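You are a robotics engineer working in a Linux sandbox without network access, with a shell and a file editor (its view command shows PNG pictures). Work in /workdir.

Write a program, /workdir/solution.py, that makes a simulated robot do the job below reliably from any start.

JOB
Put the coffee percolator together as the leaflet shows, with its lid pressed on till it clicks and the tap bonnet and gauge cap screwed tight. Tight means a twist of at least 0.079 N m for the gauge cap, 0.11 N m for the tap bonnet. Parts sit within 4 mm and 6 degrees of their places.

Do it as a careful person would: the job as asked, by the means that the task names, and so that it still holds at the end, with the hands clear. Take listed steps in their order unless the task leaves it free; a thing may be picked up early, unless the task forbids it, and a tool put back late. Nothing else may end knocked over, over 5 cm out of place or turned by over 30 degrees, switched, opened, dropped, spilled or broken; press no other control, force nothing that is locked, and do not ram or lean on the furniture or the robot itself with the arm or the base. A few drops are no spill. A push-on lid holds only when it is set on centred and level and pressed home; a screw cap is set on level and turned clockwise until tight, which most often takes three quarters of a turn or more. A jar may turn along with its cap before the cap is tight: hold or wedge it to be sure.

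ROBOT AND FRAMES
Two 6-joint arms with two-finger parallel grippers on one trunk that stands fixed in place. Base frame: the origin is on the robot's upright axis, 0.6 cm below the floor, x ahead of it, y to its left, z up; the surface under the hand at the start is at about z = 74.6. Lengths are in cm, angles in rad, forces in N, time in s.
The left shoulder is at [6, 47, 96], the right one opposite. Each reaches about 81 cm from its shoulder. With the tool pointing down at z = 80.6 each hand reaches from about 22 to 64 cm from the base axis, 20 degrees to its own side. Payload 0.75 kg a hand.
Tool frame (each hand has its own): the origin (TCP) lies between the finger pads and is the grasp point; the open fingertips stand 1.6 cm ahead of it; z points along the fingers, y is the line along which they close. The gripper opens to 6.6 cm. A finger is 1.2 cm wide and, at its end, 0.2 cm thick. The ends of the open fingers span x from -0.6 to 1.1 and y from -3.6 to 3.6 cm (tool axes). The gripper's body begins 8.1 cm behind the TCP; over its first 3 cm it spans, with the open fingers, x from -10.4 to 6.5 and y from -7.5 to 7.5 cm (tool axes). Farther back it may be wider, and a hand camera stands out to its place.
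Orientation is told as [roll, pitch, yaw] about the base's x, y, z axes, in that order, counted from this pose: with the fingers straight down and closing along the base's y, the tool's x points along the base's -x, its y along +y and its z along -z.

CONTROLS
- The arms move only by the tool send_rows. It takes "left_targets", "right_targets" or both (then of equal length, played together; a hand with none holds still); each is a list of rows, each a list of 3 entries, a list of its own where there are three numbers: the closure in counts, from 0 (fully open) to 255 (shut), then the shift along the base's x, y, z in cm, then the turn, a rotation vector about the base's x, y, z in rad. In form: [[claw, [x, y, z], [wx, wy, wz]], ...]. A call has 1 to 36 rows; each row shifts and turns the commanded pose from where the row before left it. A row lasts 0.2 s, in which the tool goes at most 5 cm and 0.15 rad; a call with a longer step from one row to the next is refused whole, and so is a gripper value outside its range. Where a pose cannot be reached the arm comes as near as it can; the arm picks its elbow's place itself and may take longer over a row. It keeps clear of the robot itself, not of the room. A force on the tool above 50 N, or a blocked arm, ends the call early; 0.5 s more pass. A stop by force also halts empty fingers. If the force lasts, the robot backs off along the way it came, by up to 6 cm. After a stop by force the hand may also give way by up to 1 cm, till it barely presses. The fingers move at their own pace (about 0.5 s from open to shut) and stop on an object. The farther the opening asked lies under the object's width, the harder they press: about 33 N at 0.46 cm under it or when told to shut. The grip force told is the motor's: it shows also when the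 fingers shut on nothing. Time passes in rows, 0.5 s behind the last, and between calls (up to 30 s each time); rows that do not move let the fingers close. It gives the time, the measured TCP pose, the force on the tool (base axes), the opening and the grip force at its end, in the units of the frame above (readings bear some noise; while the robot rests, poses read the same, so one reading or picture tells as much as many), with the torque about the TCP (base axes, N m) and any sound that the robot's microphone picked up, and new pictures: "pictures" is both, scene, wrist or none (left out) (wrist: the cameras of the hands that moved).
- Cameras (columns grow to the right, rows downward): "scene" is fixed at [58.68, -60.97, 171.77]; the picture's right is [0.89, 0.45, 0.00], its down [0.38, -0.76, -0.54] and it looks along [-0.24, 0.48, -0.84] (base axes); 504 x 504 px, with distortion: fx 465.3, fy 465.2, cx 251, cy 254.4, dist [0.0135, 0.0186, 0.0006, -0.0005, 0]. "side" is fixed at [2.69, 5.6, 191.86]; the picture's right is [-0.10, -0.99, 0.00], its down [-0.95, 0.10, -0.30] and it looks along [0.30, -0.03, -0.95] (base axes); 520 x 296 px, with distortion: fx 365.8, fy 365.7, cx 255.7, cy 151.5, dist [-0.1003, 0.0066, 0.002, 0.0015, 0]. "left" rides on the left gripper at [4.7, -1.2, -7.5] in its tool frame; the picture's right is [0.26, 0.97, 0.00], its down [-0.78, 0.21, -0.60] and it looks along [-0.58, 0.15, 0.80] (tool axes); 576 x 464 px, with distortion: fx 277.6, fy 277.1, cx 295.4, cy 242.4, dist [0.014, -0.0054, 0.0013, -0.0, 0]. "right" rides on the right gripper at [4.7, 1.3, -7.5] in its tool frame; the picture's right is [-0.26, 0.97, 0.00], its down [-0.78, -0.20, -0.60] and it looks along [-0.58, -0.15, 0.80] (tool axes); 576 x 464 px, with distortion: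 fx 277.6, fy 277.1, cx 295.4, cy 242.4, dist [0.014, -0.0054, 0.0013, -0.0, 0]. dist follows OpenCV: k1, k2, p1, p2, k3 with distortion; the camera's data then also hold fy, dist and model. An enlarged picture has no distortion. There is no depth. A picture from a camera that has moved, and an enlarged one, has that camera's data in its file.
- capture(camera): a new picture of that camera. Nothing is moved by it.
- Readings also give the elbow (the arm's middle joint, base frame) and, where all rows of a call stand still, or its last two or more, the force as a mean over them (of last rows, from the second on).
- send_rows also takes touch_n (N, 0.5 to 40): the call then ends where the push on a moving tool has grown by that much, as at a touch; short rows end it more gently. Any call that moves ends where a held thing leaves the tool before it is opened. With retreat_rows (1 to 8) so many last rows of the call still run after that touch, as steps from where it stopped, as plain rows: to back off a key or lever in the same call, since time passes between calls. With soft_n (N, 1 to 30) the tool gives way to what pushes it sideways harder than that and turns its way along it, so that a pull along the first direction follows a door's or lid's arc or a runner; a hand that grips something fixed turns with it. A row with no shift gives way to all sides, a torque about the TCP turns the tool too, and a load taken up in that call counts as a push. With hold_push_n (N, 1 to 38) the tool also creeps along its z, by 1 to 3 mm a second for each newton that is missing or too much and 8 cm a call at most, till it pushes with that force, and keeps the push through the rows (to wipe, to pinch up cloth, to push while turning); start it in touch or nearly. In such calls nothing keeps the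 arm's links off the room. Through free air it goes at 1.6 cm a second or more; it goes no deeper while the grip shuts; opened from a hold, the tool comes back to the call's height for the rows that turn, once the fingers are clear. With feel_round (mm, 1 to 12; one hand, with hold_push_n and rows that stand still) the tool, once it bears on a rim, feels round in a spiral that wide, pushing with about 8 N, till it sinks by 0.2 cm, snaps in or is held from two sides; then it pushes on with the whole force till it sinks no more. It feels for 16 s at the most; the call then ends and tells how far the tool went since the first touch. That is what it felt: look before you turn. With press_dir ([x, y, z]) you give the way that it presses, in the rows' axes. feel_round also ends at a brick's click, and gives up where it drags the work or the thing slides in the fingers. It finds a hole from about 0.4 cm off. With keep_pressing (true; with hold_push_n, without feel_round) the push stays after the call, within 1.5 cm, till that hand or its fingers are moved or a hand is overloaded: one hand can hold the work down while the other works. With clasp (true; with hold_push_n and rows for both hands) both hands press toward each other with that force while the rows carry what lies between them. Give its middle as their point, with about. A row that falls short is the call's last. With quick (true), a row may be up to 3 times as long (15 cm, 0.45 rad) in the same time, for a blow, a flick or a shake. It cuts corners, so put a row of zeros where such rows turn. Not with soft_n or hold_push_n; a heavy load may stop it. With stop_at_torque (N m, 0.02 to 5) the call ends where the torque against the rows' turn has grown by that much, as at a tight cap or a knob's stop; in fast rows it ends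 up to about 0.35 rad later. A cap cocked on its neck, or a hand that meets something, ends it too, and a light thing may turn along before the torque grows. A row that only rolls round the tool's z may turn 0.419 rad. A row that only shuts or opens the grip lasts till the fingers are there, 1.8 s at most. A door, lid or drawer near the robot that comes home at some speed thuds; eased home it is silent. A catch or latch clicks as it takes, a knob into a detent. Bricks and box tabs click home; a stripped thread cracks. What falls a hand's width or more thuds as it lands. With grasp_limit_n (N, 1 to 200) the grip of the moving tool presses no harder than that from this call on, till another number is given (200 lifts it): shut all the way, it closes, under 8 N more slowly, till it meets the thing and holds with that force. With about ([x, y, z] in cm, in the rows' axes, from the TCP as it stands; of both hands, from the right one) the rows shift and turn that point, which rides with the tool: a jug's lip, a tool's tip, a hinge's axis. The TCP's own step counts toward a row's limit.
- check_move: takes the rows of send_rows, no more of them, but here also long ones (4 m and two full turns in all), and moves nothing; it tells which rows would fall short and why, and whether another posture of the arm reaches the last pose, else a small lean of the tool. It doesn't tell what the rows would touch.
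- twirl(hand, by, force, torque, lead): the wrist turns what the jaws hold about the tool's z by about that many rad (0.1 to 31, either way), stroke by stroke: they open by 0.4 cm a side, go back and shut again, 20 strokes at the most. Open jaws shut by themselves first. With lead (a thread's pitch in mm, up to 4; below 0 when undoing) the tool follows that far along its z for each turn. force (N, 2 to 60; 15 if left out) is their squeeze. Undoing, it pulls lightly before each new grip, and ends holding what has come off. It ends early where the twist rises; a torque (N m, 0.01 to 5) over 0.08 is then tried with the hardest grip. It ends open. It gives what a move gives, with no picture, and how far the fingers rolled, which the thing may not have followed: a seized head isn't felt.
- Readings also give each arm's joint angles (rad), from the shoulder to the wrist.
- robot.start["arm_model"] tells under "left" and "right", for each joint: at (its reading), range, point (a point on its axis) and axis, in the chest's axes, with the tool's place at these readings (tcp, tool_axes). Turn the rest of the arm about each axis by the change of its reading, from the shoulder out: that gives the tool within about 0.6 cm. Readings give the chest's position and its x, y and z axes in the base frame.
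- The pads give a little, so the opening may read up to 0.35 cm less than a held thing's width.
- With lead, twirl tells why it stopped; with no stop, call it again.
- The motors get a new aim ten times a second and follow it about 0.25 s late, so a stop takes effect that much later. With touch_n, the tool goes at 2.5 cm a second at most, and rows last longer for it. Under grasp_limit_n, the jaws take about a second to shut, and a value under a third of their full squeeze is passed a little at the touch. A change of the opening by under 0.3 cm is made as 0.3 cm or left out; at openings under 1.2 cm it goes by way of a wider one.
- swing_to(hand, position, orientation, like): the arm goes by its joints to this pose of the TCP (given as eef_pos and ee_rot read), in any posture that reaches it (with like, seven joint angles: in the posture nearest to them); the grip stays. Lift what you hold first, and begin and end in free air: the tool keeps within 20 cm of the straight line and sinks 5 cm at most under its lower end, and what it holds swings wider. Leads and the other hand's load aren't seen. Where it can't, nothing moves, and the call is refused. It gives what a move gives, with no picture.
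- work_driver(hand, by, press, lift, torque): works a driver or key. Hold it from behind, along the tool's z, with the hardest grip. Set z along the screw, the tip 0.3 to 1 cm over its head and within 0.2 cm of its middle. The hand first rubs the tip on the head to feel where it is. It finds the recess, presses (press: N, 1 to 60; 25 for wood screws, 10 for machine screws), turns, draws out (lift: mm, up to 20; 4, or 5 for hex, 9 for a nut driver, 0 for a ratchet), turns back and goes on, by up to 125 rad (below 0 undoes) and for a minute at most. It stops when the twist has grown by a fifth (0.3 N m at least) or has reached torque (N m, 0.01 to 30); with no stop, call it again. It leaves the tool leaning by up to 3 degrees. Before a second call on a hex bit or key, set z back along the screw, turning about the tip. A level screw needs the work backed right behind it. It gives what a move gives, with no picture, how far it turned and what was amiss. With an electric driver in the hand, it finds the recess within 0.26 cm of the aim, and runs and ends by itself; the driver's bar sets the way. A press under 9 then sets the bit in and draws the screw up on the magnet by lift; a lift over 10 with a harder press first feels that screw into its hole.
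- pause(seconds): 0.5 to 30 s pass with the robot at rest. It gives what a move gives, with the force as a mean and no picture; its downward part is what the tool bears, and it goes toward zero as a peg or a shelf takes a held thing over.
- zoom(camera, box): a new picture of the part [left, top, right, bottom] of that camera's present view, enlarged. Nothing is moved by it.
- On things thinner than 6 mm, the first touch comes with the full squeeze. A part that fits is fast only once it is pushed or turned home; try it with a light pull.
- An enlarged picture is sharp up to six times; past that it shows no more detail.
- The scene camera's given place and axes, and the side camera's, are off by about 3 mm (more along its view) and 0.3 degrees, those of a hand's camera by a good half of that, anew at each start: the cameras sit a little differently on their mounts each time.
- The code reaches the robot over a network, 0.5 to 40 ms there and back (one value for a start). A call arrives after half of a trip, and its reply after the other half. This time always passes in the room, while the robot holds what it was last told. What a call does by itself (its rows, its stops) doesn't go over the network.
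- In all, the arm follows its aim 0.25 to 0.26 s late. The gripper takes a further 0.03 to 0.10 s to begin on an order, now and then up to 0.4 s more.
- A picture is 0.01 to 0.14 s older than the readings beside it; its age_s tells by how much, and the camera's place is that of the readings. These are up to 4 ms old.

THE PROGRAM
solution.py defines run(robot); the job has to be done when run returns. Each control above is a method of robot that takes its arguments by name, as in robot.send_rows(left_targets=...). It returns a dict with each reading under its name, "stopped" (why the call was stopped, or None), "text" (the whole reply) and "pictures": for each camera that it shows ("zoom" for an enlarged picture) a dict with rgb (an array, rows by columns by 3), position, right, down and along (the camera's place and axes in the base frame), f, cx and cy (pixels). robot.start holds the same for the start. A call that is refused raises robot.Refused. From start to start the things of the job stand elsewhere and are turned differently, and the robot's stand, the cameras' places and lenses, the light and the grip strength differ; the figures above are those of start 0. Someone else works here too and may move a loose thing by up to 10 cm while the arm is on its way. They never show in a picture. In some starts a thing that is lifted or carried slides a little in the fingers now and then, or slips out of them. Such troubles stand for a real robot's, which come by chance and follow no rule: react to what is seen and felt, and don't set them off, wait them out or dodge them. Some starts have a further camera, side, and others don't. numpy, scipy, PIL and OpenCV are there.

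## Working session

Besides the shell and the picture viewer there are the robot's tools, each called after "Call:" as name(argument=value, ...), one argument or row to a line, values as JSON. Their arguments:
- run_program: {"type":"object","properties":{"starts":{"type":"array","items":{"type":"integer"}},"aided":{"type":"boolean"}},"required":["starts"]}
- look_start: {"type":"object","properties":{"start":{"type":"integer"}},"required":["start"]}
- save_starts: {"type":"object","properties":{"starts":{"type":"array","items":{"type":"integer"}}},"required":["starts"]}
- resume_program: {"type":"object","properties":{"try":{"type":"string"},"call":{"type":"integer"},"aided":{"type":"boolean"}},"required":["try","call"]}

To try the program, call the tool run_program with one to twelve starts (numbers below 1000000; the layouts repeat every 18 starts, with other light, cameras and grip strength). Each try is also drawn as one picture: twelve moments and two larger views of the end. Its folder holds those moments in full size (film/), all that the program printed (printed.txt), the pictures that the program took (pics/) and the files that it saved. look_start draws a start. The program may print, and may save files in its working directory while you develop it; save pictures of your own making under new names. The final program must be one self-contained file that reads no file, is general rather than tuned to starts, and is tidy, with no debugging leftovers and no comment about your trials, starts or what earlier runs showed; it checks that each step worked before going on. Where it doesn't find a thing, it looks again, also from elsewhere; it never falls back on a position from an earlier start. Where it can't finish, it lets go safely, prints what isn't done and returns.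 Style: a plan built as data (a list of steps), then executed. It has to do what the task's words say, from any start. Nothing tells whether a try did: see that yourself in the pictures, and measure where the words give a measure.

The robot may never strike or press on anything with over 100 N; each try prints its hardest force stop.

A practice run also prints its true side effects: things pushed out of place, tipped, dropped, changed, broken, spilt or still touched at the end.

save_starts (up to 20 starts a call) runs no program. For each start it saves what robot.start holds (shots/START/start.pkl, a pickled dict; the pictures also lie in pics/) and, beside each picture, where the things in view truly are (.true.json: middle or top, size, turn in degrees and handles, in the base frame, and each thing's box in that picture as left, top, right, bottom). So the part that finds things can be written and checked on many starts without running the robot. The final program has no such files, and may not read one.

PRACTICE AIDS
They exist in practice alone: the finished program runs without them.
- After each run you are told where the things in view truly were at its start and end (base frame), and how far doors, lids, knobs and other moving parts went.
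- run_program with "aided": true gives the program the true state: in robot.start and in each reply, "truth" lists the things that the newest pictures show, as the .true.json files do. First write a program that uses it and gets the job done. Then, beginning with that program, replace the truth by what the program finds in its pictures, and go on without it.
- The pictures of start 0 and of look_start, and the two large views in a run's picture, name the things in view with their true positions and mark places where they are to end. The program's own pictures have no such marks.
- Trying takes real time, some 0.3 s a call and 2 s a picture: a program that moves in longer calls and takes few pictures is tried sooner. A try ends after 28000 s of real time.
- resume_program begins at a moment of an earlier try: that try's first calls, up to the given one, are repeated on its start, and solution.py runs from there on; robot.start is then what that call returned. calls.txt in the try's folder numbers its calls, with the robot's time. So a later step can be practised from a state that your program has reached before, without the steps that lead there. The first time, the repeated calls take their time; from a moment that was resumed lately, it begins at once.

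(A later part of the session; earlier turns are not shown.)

```bash
cd /workdir && cat parts/f_planning.py parts/d_things.py; cat exp/dev.py exp/trace.py exp/r1.py; ls runs/034_start20
```

```text
# --------------------------------------------------------------------------- keeping clear

HAND_BLOCKS = [Block((0, 0, -9.0), (4.0, 15.0, 3.1)), Block((-0.9, 0, -12), (4.8, 4.0, 6.0)),
               Block((-4.1, 0, -9.8), (4.4, 4.0, 2.4), -25 * DEG), Block((-8.4, 0, -11.7), (4.4, 5.2, 3.0), -25 * DEG)]


@functools.lru_cache(64)
def hand_points(arm, opening):
    """Points on the outline of a hand in its tool frame."""
    camera = Block((5.2, math.copysign(1.35, arm.mount[1, 3]), -8.2), (1.8, 2.0, 1.8), -37 * DEG)
    edges = [np.linspace(piece[:4], piece[4:], 1 + int(piece[0, 2] - piece[4, 2]), endpoint=False).reshape(-1, 3)
             for piece in finger_pieces(opening)]
    return np.concatenate(edges + [block.points(1.4, faces=True) for block in HAND_BLOCKS + [camera]])


def clearance(arm, q, points, things):
    """The least distance of an arm, with the given points riding on its tool, from the things.

    The points of the hand's body count as balls, so that no thin wall passes between them.
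    """
    tool = arm.forward(q)
    outline = carry(tool, points)
    wrist = tool[..., :3, 3] - arm.hand * tool[..., :3, 2]
    links = np.concatenate([np.linspace(wrist + 4 * tool[..., :3, 2], wrist, 2, axis=-2),
                            np.linspace(wrist, arm.elbow(q), 10, axis=-2)], -2)
    hand = (distance_to(things, outline) - 0.55 * (points[:, 2] < -6.9)).min(-1)
    return np.minimum(hand, 2 * (distance_to(things, links).min(-1) - 3.5))


def cheapest_path(lengths, start, choose_end):
    """The nodes of a graph from the start to the end that is chosen by the costs of getting there; none if cut off."""
    totals, before = csgraph.dijkstra(lengths, directed=False, indices=start, return_predecessors=True)
    way = [choose_end(totals)]
    while way[0] != start and way[0] >= 0:
        way.insert(0, before[way[0]])
    return way if way[0] == start else []


def way_stations(arm, start, goal):
    """Joint angles over and behind the straight way from the start to the goal."""
    for q in np.linspace(start, goal, 5):
        pose, out = arm.forward(q), heading(q[0])
        for up, back, tip in [(3, 0, 0), (7, 0, 0), (7, 5, 0), (12, 1, 0), (17, 4, 0), (17, 4, 0.3), (24, 0, 0),
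                              (14, 12, 0), (24, 10, 0), (32, 12, 0), (2, 10, 0)]:
            yield arm.solve(frame(pose[:3, 3] + up * Z - back * out, about(np.cross(out, Z), tip) @ pose[:3, :3]))
        yield arm.solve(backed(pose, APPROACH))
        yield np.array([q[0], -0.35, 1.6, 0, 1.6, q[5]])


def escape(arm, q, room):
    """Joint angles that lead step by step out of a tight place, upward and toward the shoulder."""
    random = np.random.default_rng(0)
    for stride in np.linspace(0.7, 2.0, 14):
        tries = q + stride * random.uniform(-1, 1, (70, 6)) * [0.03, 0.04, 0.07, 0.1, 0.1, 0.15]
        worth = np.minimum(room(tries), 3) + 0.15 * arm.forward(tries)[:, 2, 3] - 5 * tries[:, 1]
        q = tries[np.argmax(worth + 100 * np.minimum(arm.margin(tries) - 0.02, 0))]
        yield q


def find_way(arm, goal, points, things, table):
    """Joint angles by way of which an arm gets to its goal with room to spare, or None."""
    def room(q):
        return np.minimum(clearance(arm, q, points, things), carry(arm.forward(q), points)[..., 2].min(-1) - table)

    def shortest(stations, spare):
        stations = np.array(stations)
        nodes = np.r_[ends, stations[(arm.margin(stations) > 0) & is_clear(stations, spare)]]
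        places = arm.forward(nodes)[:, :3, 3]
        lengths, checked = norm(places[:, None] - places) + 4 * norm(nodes[:, None] - nodes) + 3, set()
        while len(way := cheapest_path(lengths, 0, lambda totals: 1)):
            for a, b in zip(way, way[1:]):
                q = np.linspace(nodes[a], nodes[b], 3 + int(lengths[a, b] / min(spare, 1.2)))
                if (a, b) not in checked and not all(is_clear(q[first::4], spare).all() for first in (2, 0, 1, 3)):
                    lengths[a, b] = lengths[b, a] = np.inf
                    break
                checked.add((a, b))
            else:
                return nodes[way[1:]]
        return None

    def is_clear(q, spare):
        away = norm(arm.forward(q)[:, None, :3, 3] - arm.forward(ends)[:, :3, 3])
        return room(q) >= np.minimum(spare, (room_at_ends - 0.15 + min(0.12, 0.08 * spare) * away).min(1))

    ends = np.array([arm.joints, goal])
    room_at_ends, stations = room(ends), list(way_stations(arm, *ends))
    way = shortest(stations, 2.5)
    if way is None:
        stations += [q for end in ends for q in escape(arm, end, room)]
    for spare in (1.5, 0.6):
        way = shortest(stations, spare) if way is None else way
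    return way


# --------------------------------------------------------------------------- choosing grasps and places

PAD = np.array([0.33, 0, 1.25])
PITCHES, MAX_LEAN = np.arange(-180, 180, 7.5) * DEG, 74 * DEG
TURNS = frame(axes=about(Z, np.arange(0, 360, 15) * DEG))
APPROACH = 6.0


def grasps(grip, pitches, pad=PAD):
    """Poses of the tool in a thing's frame, by pitch about the line of closing and by turn about the thing's axis."""
    axes = about(Z, np.array(grip.turns) * DEG) @ about(Y, pitches)[:, None] @ FINGERS_DOWN
    return frame(grip.place, axes) @ frame(-pad)


def backed(pose, by):
    return pose @ frame(-by * Z)


def lean(pose):
    return angle_between(pose[..., :3, 2], -Z)


def strain(arm, poses, points, things, table, reserve=1.0):
    """How awkward each pose of the tool is for the arm; infinite where it lacks a reserve of reach or of room."""
    q = arm.solve(poses)
    margin = arm.margin(q)
    usable = (margin > 0.05 * reserve) & (lean(poses) < MAX_LEAN - 0.1 * reserve)
    usable[usable] = (carry(poses[usable], points)[..., 2] + 0.05 * points[:, 2]).min(-1) > table + 0.04
    room = clearance(arm, q[usable], points, things)
    cost = np.full(usable.shape, np.inf)
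    awkwardness = 0.5 / np.clip(room, 0.1, 3) + 0.12 / margin[usable] + 0.4 * np.abs(q[usable, 3])
    cost[usable] = np.where(room > 0.3 * reserve - 0.15, awkwardness, np.inf)
    return cost


def worst_strain(arm, stages, *setting):
    """The greatest strain over the stages of each move."""
    cost = np.zeros(stages[0].shape[:-2])
    for poses in stages:
        left = np.isfinite(cost)
        if left.any():
            cost[left] = np.maximum(cost[left], strain(arm, poses[left], *setting))
    return cost


def picking_strain(arm, thing, grip, grasp, others, table):
    """How awkward each grasp is; one that has been tried at this place before counts as worse."""
    poses, points = thing.pose @ grasp, hand_points(arm, min(grip.width + grip.gape, OPEN))
    stages = poses, backed(poses, APPROACH), shifted(poses, 4 * Z), backed(poses, APPROACH / 2)
    cost = worst_strain(arm, stages, points, others, table) + 10 * np.abs(poses[..., 2, 1])
    cost += sum(2 * np.exp(-np.sum(((poses - tried) * [2, 2, 2, 0.4]) ** 2, (-2, -1))) for tried in arm.tried)
    left = np.isfinite(cost)
    cost[left] += np.where(thing.shape.distance(carry(grasp[left], points)).min(-1) > 0.05, 0, np.inf)
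    return cost


def placing_strain(arm, grip, poses, heights, *setting):
    points = hand_points(arm, grip.width + grip.berth)
    return worst_strain(arm, [shifted(poses, height * Z) for height in heights], points, *setting)


@dataclass
class Carry:
    """A way to take a thing somewhere: the tool's pose in the thing's frame is its grasp."""
    cost: float
    arm: Arm = None
    thing: Thing = None
    grip: Grip = None
    grasp: np.ndarray = None


def pickings(arms, thing, grips, others, table, on_axis=False):
    """For each arm, grip and pitch, the least awkward way to lift the thing, best first; none if the pot covers it."""
    ends, ways = [thing], []
    raised = carry(shifted(thing.pose, np.outer((0, 1.5, 3, 4.5), Z)), thing.shape.points)
    gaps = distance_to([other for other in others if other.shape is POT], raised).min(1)
    if gaps.min() < min(gaps[0] - 0.3, 0.7):
        return ways
    if thing.shape.reversible and thing.axis[2] < 0.9:
        ends.append(Thing(thing.shape, thing.pose @ frame(thing.shape.height * Z, about(X, math.pi))))
    for arm, end, grip in itertools.product(arms, ends, grips):
        options = grasps(grip, np.zeros(1), PAD * Z) if on_axis else grasps(grip, PITCHES)
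        for costs, choices in zip(picking_strain(arm, end, grip, options, others, table), options):
            if np.isfinite(costs.min()):
                ways.append(Carry(costs.min() + 3 / grip.gape, arm, end, grip, choices[costs.argmin()]))
    return sorted(ways, key=lambda way: way.cost)


def plan_carry(ways, goal, drop, others, table):
    """The best of the ways to lift a thing with which it can also be lowered onto the goal from so high above."""
    best = Carry(np.inf)
    for way in ways:
        poses = goal @ TURNS @ way.grasp
        costs = way.cost + 3 * lean(poses) ** 2 + 10 * np.abs(poses[:, 2, 1])
        hopeful = costs < best.cost
        costs = costs[hopeful] + placing_strain(way.arm, way.grip, poses[hopeful], (0, drop, drop / 2), others, table)
        if costs.min(initial=np.inf) < best.cost:
            best = replace(way, cost=costs.min())
    return best


def free_spots(thing, arms, bench, others):
    """Places on the table with room for the thing, some way apart; the handiest come first."""
    radius = thing.shape.radius
    x, y = np.meshgrid(np.arange(radius + 4, TABLE_DEPTH, 2.0), np.arange(-50, 51, 2.0))
    spots = carry(bench.pose, np.stack([x, y, 0 * x], -1).reshape(-1, 3))
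    ring = radius * heading(np.arange(0, math.tau, 0.4))
    points = np.concatenate([share * ring + height * Z for share in (0.3, 1) for height in (0.3, 7, 15)])
    room = distance_to(others, spots[:, None] + points).min(1)
    stretch = np.min([np.abs(norm((spots - arm.shoulder)[:, :2]) - 40) for arm in arms], axis=0)
    costs = np.where(room > 1.5, 0.1 * norm(spots - thing.place) + 0.1 * stretch - room, np.inf)
    chosen = []
    while np.isfinite(costs.min()):
        chosen.append(spots[costs.argmin()])
        costs[norm(spots - chosen[-1]) < 4.5] = np.inf
    return chosen


POT_WALL = np.concatenate([8.3 * heading(np.arange(0, math.tau, 0.15)) + height * Z for height in (0.3, 5, 19)])
POT_FITTINGS = POT.points[norm(POT.points[:, :2]) > 9][::5]


def crowding(poses, thing, room=8.0):
    """By how much the wall or the tap of the pot in these poses leaves less room round a thing than a hand needs."""
    x, y, _ = np.moveaxis(carry(inverse(poses), thing.middle[None])[..., 0, :], -1, 0)
    extent = norm((carry(thing.pose, thing.shape.points) - thing.middle)[:, :2]).max()
    return np.maximum(room + max(extent - 4, 0) - np.minimum(np.hypot(x, y) - 7, np.hypot(x - np.clip(x, 0, TAP_X), y)), 0)


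def pot_route(pot, bench, fixed, loose, shortfall):
    """Poses through which the pot slides to where the shortfall is least and its tap is over the table.

    It crosses loose things only if it must, and stays put if there is little to gain.
    """
    steps = np.meshgrid(np.arange(-17, 4) * 1.5, np.arange(-15, 16) * 1.5, np.arange(-22, 23) * 10 * DEG, indexing="ij")
    states = np.stack(steps, -1)

    def poses_at(values):
        return frame(pot.place + values * [1, 1, 0], about(Z, values[..., 2]) @ pot.pose[:3, :3])

    def room(things):
        fittings = np.array([distance_to(things, carry(slab, POT_FITTINGS)).min(-1) for slab in poses])
        return np.minimum(distance_to(things, carry(poses[:, :, :1], POT_WALL)).min(-1), 0.7 * fittings).ravel()

    poses, start = poses_at(states), norm(states).argmin()
    from_edge = carry(inverse(bench.pose), poses[..., :3, 3].reshape(-1, 3))[:, 0] - 8.3
    firm, soft = np.minimum(room(fixed), from_edge), room(loose)
    toll = 1 + np.maximum(2.5 - np.minimum(firm, soft), 0) ** 2 + 15 * (soft < 0.9)
    toll[firm < min(0.9, firm[start] - 0.1)] = 1e6
    pairs = cKDTree(states.reshape(-1, 3) / [1.5, 1.5, 10 * DEG]).query_pairs(1.8, output_type="ndarray").T
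    lengths = norm(np.subtract(*states.reshape(-1, 3)[pairs]) * [1, 1, 8]) * toll[pairs].mean(0)
    overhang = np.maximum(5 - carry(inverse(bench.pose) @ poses, TAP_X * X[None])[..., 0, 0], 0)
    at_end = 3 * toll + (20 * shortfall(poses) + 4 * overhang + 2 * sum(crowding(poses, thing) ** 2 for thing in loose)).ravel()
    at_end[start] -= 40
    way = cheapest_path(coo_matrix((lengths, pairs), (toll.size,) * 2), start, lambda totals: np.argmin(totals + at_end))
    route = states.reshape(-1, 3)[way]
    route[1:-1] = (route[:-2] + 2 * route[1:-1] + route[2:]) / 4
    return poses_at(route)


def plan_drag(arms, route, riders, others, table):
    """The grasp that takes the pot farthest along its route, and the number of poses it gets through."""
    best, reached = Carry(np.inf), 0
    pot = Thing(POT, route[0])
    for arm in arms:
        for grip in (grip for grip in POT.grips if distance_to(riders, carry(pot.pose, np.array([grip.place]))) > 2):
            options = grasps(grip, PITCHES[np.abs(PITCHES) < 46 * DEG]).reshape(-1, 4, 4)
            cost = picking_strain(arm, pot, grip, options, riders + others, table) + grip.place[2] / 3 + 3 * options[:, 2, 2]
            for grasp, first in zip(options[np.isfinite(cost)], cost[np.isfinite(cost)]):
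                along = placing_strain(arm, grip, route @ grasp, (0, 3), others, table)
                count = int(np.cumprod(along < 3).sum())
                total = first + along[:count].max(initial=0) + (len(route) - count) + 4 * (count < len(route))
                if count > 1 and total < best.cost:
                    best, reached = Carry(total, arm, pot, grip, grasp), count
    return best, reached


# --------------------------------------------------------------------------- the things of the job

GAUGE_X, TAP_X, FLOOR, LID_HOME, THREAD_PITCH = 12.0, 17.5, 6.0, 19.2, 0.17
POT = Shape("percolator pot", [
    Round(8.0, 6.2, 20, bore=7.7, edges="tsij"), Round(8.0, 5.0, 6.2, edges=""), Round(8.26, 0, 5.0),
    Round(2.8, 6.9, 7.0, bore=2.43, edges="i"), Round(2.8, 6.2, 6.25, bore=2.05, edges="i"),
    Block((0, 9.35, 16.7), (4.8, 2.7, 1.7)), Block((0, -9.35, 16.7), (4.8, 2.7, 1.7)),
    Block((12.3, 0, 7.05), (8.6, 1.45, 1.05), edges="x"),
    Round(1.49, 6.4, 8.1, bore=1.03, x=TAP_X, edges="tbs"), Round(1.3, 8.1, 8.9, bore=1.03, x=TAP_X, edges="tsi"),
    Round(1.1, 5.8, 6.6, x=TAP_X, edges=""), Round(0.6, 4.2, 5.8, x=TAP_X, edges="bs"),
    Round(1.04, 6.2, 9.0, bore=0.88, x=GAUGE_X), Round(0.9, 6.2, 7.0, x=GAUGE_X, edges=""),
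    Block((9.5, 0, 16.2), (3.0, 1.18, 0.5), edges="x"),
    Round(1.24, 15.8, 16.6, bore=0.64, x=GAUGE_X, edges="tbs"), Round(0.9, 16.6, 17.4, bore=0.64, x=GAUGE_X)],
    [Rest(20.0)],
    [Grip((TAP_X, 0, 7.2), 3.0, (0, 180)), Grip((0, 9.7, 16.7), 4.8, (90, 270)), Grip((0, -9.7, 16.7), 4.8, (90, 270))],
    period=360, sure=0.16)
STEM = Shape("pump stem", [
    Round(2.0, 0, 0.7), Round(2.0, 0.7, 1.7, taper=1.5, edges="s"), Round(1.05, 4.2, 4.5, edges="t"),
< truncated lines 292-303 >
...d(1.14, 2.25, 3.3, edges="bs"), Round(1.74, 3.3, 4.4, edges="bs"), Round(1.74, 4.4, 4.6, taper=0.1, edges="t")],
    [Rest(1.05)], [Grip((0, 0, 3.8), 3.5)])
LIDDED_POT = replace(POT, rests=[Rest(LID_HOME + 1.05)], solids=POT.solids + [
    replace(solid, low=solid.low + LID_HOME, high=solid.high + LID_HOME) for solid in LID.solids])
SEAL = Shape("tap seal", [
    Round(0.8, 0, 0.4, taper=-0.2, edges="bs"), Round(1.0, 0.4, 1.8, edges="bs"), Round(1.0, 1.8, 2.2, taper=0.2, edges="ts")],
    [Rest(2.2), Rest(1.0, 90, 1.0)], [Grip((0, 0, 1.7), 2.0)], reversible=True, colour="orange")
BONNET = Shape("tap bonnet", [
    Round(1.83, 0, 2.1, bore=1.38, edges="tbs"), Round(1.8, 1.4, 2.1, edges=""), Block((0, 0, 3.6), (1.44, 0.74, 3.0))],
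    [Rest(1.8, 90, 1.8), Rest(1.5, 108, 2.35, steady=False), Rest(2.1)],
    [Grip((0, 0, 3.9), 0.8, (0, 180), 1.8, 1.8)], [Grip((0, 0, 1.2), 3.7)],
    period=180, colour="black", sure=0.16)
TUBE = Shape("gauge tube", [
    Round(0.5, 0, 0.4, bore=0.4, taper=-0.1, edges="bs"), Round(0.6, 0.4, 10, bore=0.4, edges="s"),
    Round(0.6, 10, 10.4, bore=0.4, taper=0.1, edges="tsi"),
    *(Round(0.61, band - 0.04, band + 0.04, bore=0.4, edges="tb", sight=20) for band in (2.6, 3.9, 5.2, 6.5, 7.8))],
    [Rest(0.6, 90, 0.6), Rest(10.4, steady=False)], [Grip((0, 0, 9.4), 1.2)], [Grip((0, 0, z), 1.2) for z in (5.2, 7.5)], reversible=True)
CAP = Shape("gauge cap", [Round(1.37, 0, 2.1, bore=0.98, edges="tbs"), Round(1.35, 1.4, 2.1, edges="")],
            [Rest(2.1), Rest(1.4, 90, 1.36)], [Grip((0, 0, 1.15), 2.75, gape=1.8, berth=1.4)], colour="black", sure=0.16)
HOLDER = Shape("tube holder", [Block((0, 0, 1.5), (5, 5, 3))], [Rest(3.0)], period=90)

# The table with its two leaflets, and the room to keep out of around them; the origin is mid front edge.
TABLE_DEPTH, TABLE_WIDTH = 46.0, 119.8
BENCH = Shape("table", [
    Block((37, 0, -0.02), (74, TABLE_WIDTH, 0.04), edges="xy"), Block((36.6, -37, 0.15), (19.2, 42.1, 0.3), edges="xy"),
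    Block((35.3, 37, 13.5), (0.2, 42.1, 30.1), 30 * DEG, edges="yz"),
    Block((38.7, -37, 13.5), (0.2, 42.1, 30.1), -30 * DEG, edges="yz")])
SURROUNDINGS = Shape("surroundings", BENCH.solids[1:] + [
    Block((42, 37, 8), (10, 42, 16)), Block((37, -37, 11), (17, 28, 22)), Block((61, 0, 5), (28, 120, 10)),
    Block((48, -10.5, 6), (6, 6, 12)), Block((45, 93, 0), (90, 60, 40)), Block((9, 93.5, 16), (13, 60, 32))])
STAND = Shape("robot's stand", [Block((0, 0, 78), (38, 124, 12))])


@dataclass(eq=False)
class Seat:
    """Where a part belongs: on the pot or on the stem, so far along the pot's x.

    The heights are those of the part's foot: where it first engages, how deep the hand leads it, and at home.
    The marks are points of the pot to look at, and the twist is what tightens a screwed part, in N m.
    The part hovers so high over the mouth to be lined up, is first stirred so far where it catches,
    and may be left tilted by so many degrees.
    """
    part: Shape
    on: Shape
    x: float
    mouth: float
    depth: float
    home: float
    marks: np.ndarray
    twist: float = 0.0
    hover: float = 2.2
    stir: float = 0.15
    tilt: float = 6.0

    @property
    def over(self):
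        return self.mouth + self.hover

    @property
    def inside(self):
        return max(self.mouth - 0.9, self.depth - 0.25)


import pickle, time, os
np.set_printoptions(linewidth=200, suppress=True, precision=2)
class Logged:
    def __init__(s, robot):
        s._r = robot; s.start = robot.start; s.Refused = robot.Refused; s.log = []; s.base = 0; s.f = open('log.pkl', 'wb'); s.note('start', {}, robot.start)
    def note(s, name, k, r):
        pickle.dump((name, k, r), s.f); s.f.flush(); s.log.append((name, None, {'truth': r.get('truth')}))
    def __getattr__(s, name):
        def f(**k):
            r = getattr(s._r, name)(**k); s.note(name, k, r)
            t = [l for l in r['text'].split('\n') if not l.startswith(('left_', 'right_', 'chest', 'time', 'stops so')) and 'allow a turn' not in l and 'of its own' not in l and l.strip()]
            if t and name not in ('capture', 'zoom'): print('   #%d' % s.n, name, ' / '.join(t)[:260])
            return r
        return f
    @property
    def n(s): return s.base + len(s.log) - 1
    def save(s): s.f.close()
def zoom_on(robot, cam, p, half):
    C = robot.start['pictures'][cam]; H, W = C['rgb'].shape[:2]
    d = carry(inverse(camera_pose(C)), np.array([p]))[0]; q = d[:2] / d[2] * C['f'] + [C['cx'], C['cy']]
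    k = max(W / 12, half * C['f'] / d[2] * W / H)
    return robot.zoom(camera=cam, box=[int(q[0] - k), int(q[1] - k * H / W), int(q[0] + k), int(q[1] + k * H / W)])
def true_things(T):
    out = {}
    for sh in (POT, STEM, SPRING, BASKET, SPREADER, LID, SEAL, BONNET, TUBE, CAP, HOLDER):
        t = T.get(sh.name)
        if not t: continue
        c = np.array(t['centre']); R = about(Z, (t['yaw'] - 90) * DEG)
        if t['tilt'] > 45: R = about(Z, t['yaw'] * DEG) @ about(Y, t['tilt'] * DEG)
        p = c - R[:, 2] * sh.height / 2
        if sh is POT: p = p - R[:, 0] * 5.13
        out[sh] = Thing(sh, frame(p, R))
    return out
TOUR0=[(26,56,104,-50,20),(36,52,106,-10,0),(40,50,108,-90,0),(30,46,116,-40,25),(22,40,98,10,15),(34,38,106,0,-15),(42,34,108,-80,10),(38,30,106,85,-10),(36,26,106,40,0),(22,24,104,0,0),(36,14,100,-50,48),(43,13,106,-35,26),(30,8,104,0,10),(24,10,104,-85,5)]
def tour_pose0(arm,v):
    s=1 if arm.side=='left' else -1
    return frame([v[0],s*v[1],v[2]],about(Z,s*v[3]*DEG)@about(Y,-v[4]*DEG)@FINGERS_DOWN)
def drawn(v, things, others=(), crop=None, size=400):
    im = v.rgb.copy(); S = [Sighting(t, v, [o for o in list(others) + list(things) if o is not t], t.place, np.eye(6)) for t in things]
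    P = np.concatenate([s.pixels for s in S]) if S else np.zeros((0, 2))
    if crop and len(P): c = (P.max(0) + P.min(0)) / 2; h = max((P.max(0) - P.min(0)).max() / 2 * crop, 25)
    else: c = v.size / 2; h = v.size.max() / 2
    k = size / (2 * h); A = np.array([[k, 0, size / 2 - k * c[0]], [0, k, size / 2 - k * c[1]]])
    im[(cv2.morphologyEx(v.free, cv2.MORPH_GRADIENT, np.ones((2, 2))) > 0)] = (0, 120, 255)
    im = cv2.warpAffine(im, A, (size, size), flags=cv2.INTER_CUBIC)
    for s, col in zip(S, [(255, 0, 0), (255, 255, 0), (255, 0, 255)] * 9):
        for p in s.pixels @ A[:, :2].T + A[:, 2]: cv2.circle(im, tuple((p * 16).round().astype(int)), 17, col, -1, cv2.LINE_AA, 4)
    return im

import io, base64, traceback, sys
G = globals()
class P_(pickle.Pickler):
    def persistent_id(s, o):
        if isinstance(o, Logged): return '@robot'
        if isinstance(o, (type, Shape)):
            for k, v in list(G.items()):
                if v is o and (isinstance(o, Shape) or o.__module__ == Shape.__module__): return k
class U_(pickle.Unpickler):
    def persistent_load(s, k): return s.robot if k == '@robot' else G[k]
def dump(x):
    with open('state_%d.pkl' % RB.n, 'wb') as f: P_(f).dump(x)
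FITS = []; SHOP = None
def tr(name):
    for n, k, r in RB.log[::-1]:
        for t in r.get('truth') or []:
            if t['name'] == name: return t
def relt(shape):
    T = {n: tr(n) for n in (POT.name, shape.name)}
    if not all(T.values()): return None
    W = true_things(T); return (inverse(W[POT].pose) @ W[shape].pose)[:3, 3], T[shape.name]['tilt']
_fit = fit
def fit(thing, views, leeway, others=()):
    r = _fit(thing, views, leeway, others); who = [f.name for f in traceback.extract_stack()[:-1] if f.name not in ('fit_firmly', '<genexpr>')][-1]
    if who != 'check_swivel' and (len(views) < 7 or who == 'locate') and (leeway.shifts[0] != 0.04 or r.share < .35):
        print('    #%d fit %s %s share %.2f n %d d %s turn %s' % (RB.n, who, thing.shape.name, r.share, r.expected, r.thing.place - thing.place, rotvec(r.thing.pose[:3, :3] @ thing.pose[:3, :3].T) / DEG))
        cv2.imwrite('fit_%03d_%s.jpg' % (RB.n, thing.shape.name.split()[-1]), np.hstack([drawn(v, [r.thing], others, crop=1.3) for v in views])[..., ::-1])
    return r
_settle = Body.settle
def settle_(s, arm, goal, point, tol):
    n = RB.n; m = _settle(s, arm, goal, point, tol); print('    #%d settle tol %.3f in %d: %s' % (RB.n, tol, RB.n - n, m)); return m
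Body.settle = settle_
_glide = Body.glide
def glide_(s, arm, goal, *a, **k):
    r = _glide(s, arm, goal, *a, **k); who = sys._getframe(1).f_code.co_name
    if who != 'settle':
        p = arm.load.pose if arm.load else frame()
        print('    #%d glide %s miss %s turn %s F %s' % (RB.n, who, (arm.pose @ p - goal @ p)[:3, 3], rotvec(arm.pose[:3, :3] @ goal[:3, :3].T) / DEG, arm.force), ('in pot %s' % (inverse(s.pot.pose) @ arm.pose @ p)[:3, 3]) if arm.load else '')
    return r
Body.glide = glide_
def wrap_(name, after):
    f = G[name]
    def g(*a, **k):
        r = f(*a, **k); after(r, *a); return r
    G[name] = g
wrap_('take_hold', lambda r, shop, plan: print('  #%d hold %s %s pitch %.0f opening %.2f q %s' % (RB.n, plan.arm.side, plan.thing.shape.name, np.arccos(-plan.grasp[2, 2]) / DEG, plan.arm.opening, plan.arm.joints)))
wrap_('check_load', lambda r, shop, arm: print('  #%d load at %s axis %s' % (RB.n, carry(arm.load.pose, np.array([arm.load.grip.place]))[0], arm.load.pose[:3, 2])))
wrap_('find_on_seat', lambda r, shop, arm, seat, near: print('  #%d SEAT %s' % (RB.n, seat.part.name), r and (r.place - part_at(shop, seat, seat.home).place), r and '%.1f' % (angle_between(r.axis, Z) / DEG), 'true', relt(seat.part)))
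wrap_('line_up', lambda r, shop, arm, seat: (dump((shop, STEP, (arm, r))), print('  #%d state lined up' % RB.n)))
wrap_('sink', lambda r, shop, arm, pose, aim, *_: print('  #%d SUNK %s to %.2f aim %.2f off %s' % (RB.n, arm.load.shape.name, r, aim, (held(arm).place - pose[:3, 3])[:2])))
wrap_('calibrate', lambda r, arms, views: print('  met', r, [a.offsets / DEG for a in arms]))
_find = TableMap.find
def find_(s, shape, others):
    R = sorted(_find(s, shape, others), key=lambda r: -r.share); r = R[0]; t = tr(shape.name); w = t and list(true_things({t['name']: t}).values())[0]
    print('  FIND %s %.2f at %s tilt %.0f' % (shape.name, r.share, r.thing.middle, angle_between(r.thing.axis, Z) / DEG), t and 'off %s' % (r.thing.middle - w.middle), 'next %.2f' % max([o.share for o in R if norm(o.thing.middle - r.thing.middle) > 1.5] + [0])); return R
TableMap.find = find_
_urge = Body.urge
def urge_(s, arm, *a, **k):
    try: return _urge(s, arm, *a, **k)
    finally: print('    #%d urge %s F %s T %s' % (RB.n, sys._getframe(1).f_code.co_name, arm.force, arm.torque), 'in pot %s' % (inverse(s.pot.pose) @ arm.pose @ (arm.load.pose if arm.load else frame(1.6 * Z)))[:3, 3], 'lag', (arm.forward(arm.joints + arm.slack) - arm.pose)[:3, 3])
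Body.urge = urge_
def begin(robot):
    global RB, SHOP, STEP
    RB = Logged(robot); extra = None
    if G.get('STATE'):
        u = U_(io.BytesIO(base64.b64decode(STATE))); u.robot = RB; SHOP, STEP, extra = u.load(); RB.base = BASE
        SHOP.__dict__.setdefault('doubted', []); [a.__dict__.setdefault('tried', []) for a in SHOP.arms]
    else: SHOP, STEP = Workshop(RB), 0
    return SHOP, STEP, extra
_survey = Workshop.survey
def survey_(s, doubted=None):
    _survey(s, doubted); dump((s, STEP, None)); print('  #%d state surveyed' % RB.n)
Workshop.survey = survey_
_free = free_hands
def free_hands(shop):
    dump((shop, STEP, 'trouble')); print('  #%d state trouble' % RB.n); _free(shop)
def steps(shop, first, last=99):
    global STEP
    for STEP in range(first, min(last + 1, len(PLAN))):
        print('== #%d step %d %s  cpu %.0f mem %d %s' % (RB.n, STEP, PLAN[STEP][0], time.process_time(), __import__('resource').getrusage(0).ru_maxrss / 1024, time.strftime('%H:%M'))); dump((shop, STEP, None))
        if not attempt(shop, *PLAN[STEP]):
            attempt(shop, *PLAN[-1]); _print('FAILED at step', STEP); break
    print('== #%d end' % RB.n); dump((shop, STEP + 1, None))
def show_arms(shop):
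    for a in shop.arms: print(a.side, a.offsets / DEG)
_print = print; OUT = []
def print(*a, file=None):
    if file: return _print(*a, file=file)
    if not OUT: OUT.append(open('out.txt', 'w'))
    _print(*a, file=OUT[0], flush=True)
def run(robot):
    try: main(*begin(robot))
    except Exception: print(traceback.format_exc()[-500:]); _print('#%d' % RB.n, traceback.format_exc().split('\n')[-2])
    finally: RB.save()
def main(shop, step, extra):
    if extra == 'trouble': free_hands(shop); shop.survey()
    steps(shop, step, G.get('LAST', 99))
def main(shop, step, extra):
    shop.brought = {s: Load(s, s.grips[0], frame(), frame((26, 7, shop.table)), None) for s in shop.brought}
    steps(shop, G.get('FIRST', step), G.get('LAST', 99))
calls.txt
film
film.png
fit_016_tube.jpg
fit_018_pot.jpg
fit_020_pot.jpg
fit_024_pot.jpg
fit_033_pot.jpg
fit_042_pot.jpg
fit_044_stem.jpg
fit_046_stem.jpg
fit_048_stem.jpg
fit_051_stem.jpg
fit_055_stem.jpg
fit_057_pot.jpg
fit_082_stem.jpg
fit_090_stem.jpg
fit_094_spring.jpg
fit_096_spring.jpg
fit_101_spring.jpg
fit_104_spring.jpg
fit_108_spring.jpg
fit_110_stem.jpg
fit_138_spring.jpg
fit_145_stem.jpg
fit_147_basket.jpg
fit_149_basket.jpg
fit_151_basket.jpg
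fit_154_basket.jpg
fit_160_stem.jpg
fit_163_basket.jpg
fit_189_basket.jpg
fit_198_stem.jpg
fit_201_spreader.jpg
fit_203_spreader.jpg
fit_205_spreader.jpg
fit_208_spreader.jpg
fit_213_stem.jpg
fit_216_spreader.jpg
fit_240_spreader.jpg
fit_248_pot.jpg
fit_251_lid.jpg
fit_253_lid.jpg
fit_257_lid.jpg
fit_260_lid.jpg
fit_283_tube.jpg
fit_291_lid.jpg
fit_298_pot.jpg
fit_302_lid.jpg
fit_304_lid.jpg
fit_308_lid.jpg
fit_311_lid.jpg
fit_318_pot.jpg
fit_321_lid.jpg
fit_344_lid.jpg
fit_354_pot.jpg
fit_359_seal.jpg
fit_361_seal.jpg
fit_363_seal.jpg
fit_366_seal.jpg
fit_371_seal.jpg
fit_373_pot.jpg
fit_413_pot.jpg
fit_413_seal.jpg
fit_435_tube.jpg
fit_442_pot.jpg
fit_442_seal.jpg
fit_444_seal.jpg
fit_446_seal.jpg
fit_448_seal.jpg
fit_470_pot.jpg
fit_470_seal.jpg
fit_491_tube.jpg
fit_498_pot.jpg
fit_498_seal.jpg
fit_500_seal.jpg
fit_502_seal.jpg
fit_506_seal.jpg
fit_524_pot.jpg
fit_524_seal.jpg
fit_545_tube.jpg
fit_553_pot.jpg
fit_553_seal.jpg
fit_556_seal.jpg
fit_558_seal.jpg
fit_560_seal.jpg
fit_579_pot.jpg
fit_579_seal.jpg
fit_600_tube.jpg
fit_608_pot.jpg
fit_608_seal.jpg
fit_611_seal.jpg
fit_613_seal.jpg
fit_615_seal.jpg
fit_633_pot.jpg
fit_633_seal.jpg
fit_654_tube.jpg
fit_662_pot.jpg
fit_662_seal.jpg
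fit_665_seal.jpg
fit_667_seal.jpg
fit_670_seal.jpg
fit_689_pot.jpg
fit_689_seal.jpg
fit_710_tube.jpg
fit_718_pot.jpg
fit_718_seal.jpg
fit_721_seal.jpg
fit_723_seal.jpg
fit_727_seal.jpg
fit_747_pot.jpg
fit_747_seal.jpg
log.pkl
out.txt
pics
printed.txt
solution.py
state_0.pkl
state_110.pkl
state_138.pkl
state_16.pkl
state_163.pkl
state_189.pkl
state_216.pkl
state_240.pkl
state_262.pkl
state_283.pkl
state_321.pkl
state_344.pkl
state_373.pkl
state_413.pkl
state_435.pkl
state_470.pkl
state_491.pkl
state_524.pkl
state_545.pkl
state_57.pkl
state_579.pkl
state_600.pkl
state_633.pkl
state_654.pkl
state_689.pkl
state_710.pkl
state_752.pkl
state_82.pkl
```

```bash
cd /workdir && grep -H "SEAT tap seal" runs/03[0-9]_*/out.txt | cut -c1-200; grep -H "SEAT tap bonnet" runs/03[0-9]_*/out.txt | cut -c1-200
```

```text
runs/030_start4/out.txt:  #446 SEAT tap seal [ 0.03 -0.06  0.02] 1.3 true (array([17.47, -0.09,  8.  ]), 1)
runs/030_start5/out.txt:  #422 SEAT tap seal [0.03 0.08 0.14] 1.1 true (array([17.33,  0.15,  8.2 ]), 1)
runs/030_start8/out.txt:  #562 SEAT tap seal [0.05 0.02 0.09] 0.8 true (array([17.5 ,  0.04,  8.  ]), 1)
runs/030_start9/out.txt:  #373 SEAT tap seal [0.04 0.   0.1 ] 0.8 true (array([17.48, -0.14,  8.1 ]), 1)
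runs/034_start12/out.txt:  #556 SEAT tap seal [-0.05  0.08 -0.15] 2.2 true (array([17.45, -0.02,  7.7 ]), 2)
runs/034_start13/out.txt:  #459 SEAT tap seal [ 0.05 -0.02 -0.06] 0.1 true (array([17.63,  0.03,  7.7 ]), 0)
runs/034_start14/out.txt:  #437 SEAT tap seal [ 0.01 -0.   -0.05] 1.6 true (array([17.36,  0.  ,  7.8 ]), 1)
runs/034_start15/out.txt:  #370 SEAT tap seal [0.   0.04 0.11] 1.1 true (array([17.43,  0.07,  8.  ]), 1)
runs/034_start16/out.txt:  #389 SEAT tap seal [0.04 0.05 0.26] 1.5 true (array([17.36, -0.07,  8.1 ]), 2)
runs/034_start19/out.txt:  #450 SEAT tap seal [-0.02 -0.05 -0.11] 0.7 true (array([17.58, -0.04,  7.7 ]), 0)
runs/034_start20/out.txt:  #413 SEAT tap seal None None true (array([17.42,  0.01,  8.  ]), 15)
runs/034_start20/out.txt:  #442 SEAT tap seal [0.05 0.15 0.16] 3.0 true (array([17.42,  0.01,  8.  ]), 15)
runs/034_start20/out.txt:  #470 SEAT tap seal [-0.05 -0.08 -0.09] 9.6 true (array([17.5 ,  0.04,  7.8 ]), 11)
runs/034_start20/out.txt:  #498 SEAT tap seal [-0.02 -0.01 -0.12] 8.6 true (array([17.5 ,  0.04,  7.8 ]), 11)
runs/034_start20/out.txt:  #524 SEAT tap seal [-0.07 -0.   -0.14] 8.6 true (array([17.49,  0.03,  7.8 ]), 9)
runs/034_start20/out.txt:  #553 SEAT tap seal [-0.03 -0.05 -0.09] 8.5 true (array([17.49,  0.03,  7.8 ]), 9)
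runs/034_start20/out.txt:  #579 SEAT tap seal [-0.09 -0.07 -0.05] 8.9 true (array([17.49,  0.03,  7.8 ]), 9)
runs/034_start20/out.txt:  #608 SEAT tap seal [-0.06 -0.04 -0.08] 8.8 true (array([17.49,  0.03,  7.8 ]), 9)
runs/034_start20/out.txt:  #633 SEAT tap seal [-0.08 -0.03 -0.17] 7.2 true (array([17.4 , -0.01,  7.7 ]), 8)
runs/034_start20/out.txt:  #662 SEAT tap seal [-0.06  0.   -0.19] 7.5 true (array([17.4 , -0.01,  7.7 ]), 8)
runs/034_start20/out.txt:  #689 SEAT tap seal [-0.08 -0.03 -0.06] 7.6 true (array([17.45,  0.12,  7.8 ]), 8)
runs/034_start20/out.txt:  #718 SEAT tap seal [-0.06 -0.01 -0.06] 7.4 true (array([17.45,  0.12,  7.8 ]), 8)
runs/034_start20/out.txt:  #747 SEAT tap seal [-0.07 -0.03 -0.05] 7.2 true (array([17.5 ,  0.04,  7.8 ]), 8)
runs/034_start24/out.txt:  #474 SEAT tap seal [-0.08  0.01 -0.13] 1.2 true (array([17.53,  0.05,  7.6 ]), 1)
runs/034_start25/out.txt:  #435 SEAT tap seal [-0.01  0.06  0.14] 0.7 true (array([17.38, -0.03,  8.  ]), 0)
runs/035_start20/out.txt:  #442 SEAT tap seal [-0.11 -0.13  0.2 ] 15.4 true (array([17.42,  0.01,  8.  ]), 15)
runs/036_start20/out.txt:  #442 SEAT tap seal [-0.1  -0.14  0.2 ] 15.3 true (array([17.42,  0.01,  8.  ]), 15)
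runs/036_start20/out.txt:  #506 SEAT tap seal [-0.01  0.06  0.1 ] 1.4 true (array([17.5 ,  0.04,  8.  ]), 1)
runs/037_start20/out.txt:  #466 SEAT tap seal [ 0.   -0.04 -0.07] 7.3 true (array([17.36,  0.04,  7.8 ]), 8)
runs/037_start20/out.txt:  #497 SEAT tap seal [-0.05 -0.04 -0.09] 7.2 true (array([17.45,  0.01,  7.8 ]), 8)
runs/030_start4/out.txt:  #596 SEAT tap bonnet [-0.01  0.05  0.01] 1.3 true (array([17.53, -0.04,  8.15]), 0)
runs/030_start5/out.txt:  #605 SEAT tap bonnet [-0.01  0.01  0.01] 0.2 true (array([17.44, -0.02,  8.15]), 0)
runs/030_start8/out.txt:  #736 SEAT tap bonnet [-0.01  0.01 -0.07] 0.5 true (array([17.44, -0.02,  8.15]), 0)
runs/030_start9/out.txt:  #511 SEAT tap bonnet [-0.03  0.03  0.01] 0.1 true (array([17.48,  0.08,  8.15]), 0)
runs/034_start12/out.txt:  #714 SEAT tap bonnet [-0.01  0.02  0.03] 0.2 true (array([17.41, -0.01,  8.15]), 0)
runs/034_start13/out.txt:  #779 SEAT tap bonnet [ 0.01  0.01 -0.09] 0.4 true (array([17.55,  0.01,  8.15]), 0)
runs/034_start14/out.txt:  #568 SEAT tap bonnet [-0.03 -0.01  0.08] 0.6 true (array([17.44,  0.15,  8.15]), 0)
runs/034_start15/out.txt:  #573 SEAT tap bonnet [-0.28 -0.19  0.02] 0.8 true (array([17.52,  0.01,  8.25]), 0)
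runs/034_start16/out.txt:  #993 SEAT tap bonnet [0.04 0.02 0.22] 2.2 true (array([17.47, -0.09,  8.25]), 0)
runs/034_start16/out.txt:  #1105 SEAT tap bonnet [-0.   -0.01  0.1 ] 0.2 true (array([17.44, -0.02,  8.15]), 0)
runs/034_start19/out.txt:  #595 SEAT tap bonnet [-0.03 -0.01  0.23] 0.9 true (array([17.47,  0.12,  8.15]), 0)
runs/034_start24/out.txt:  #586 SEAT tap bonnet [-0.02 -0.03 -0.06] 0.6 true (array([17.49, -0.15,  8.15]), 0)
runs/034_start25/out.txt:  #572 SEAT tap bonnet [-0.07 -0.    0.29] 0.6 true (array([17.48, -0.  ,  8.25]), 0)
```

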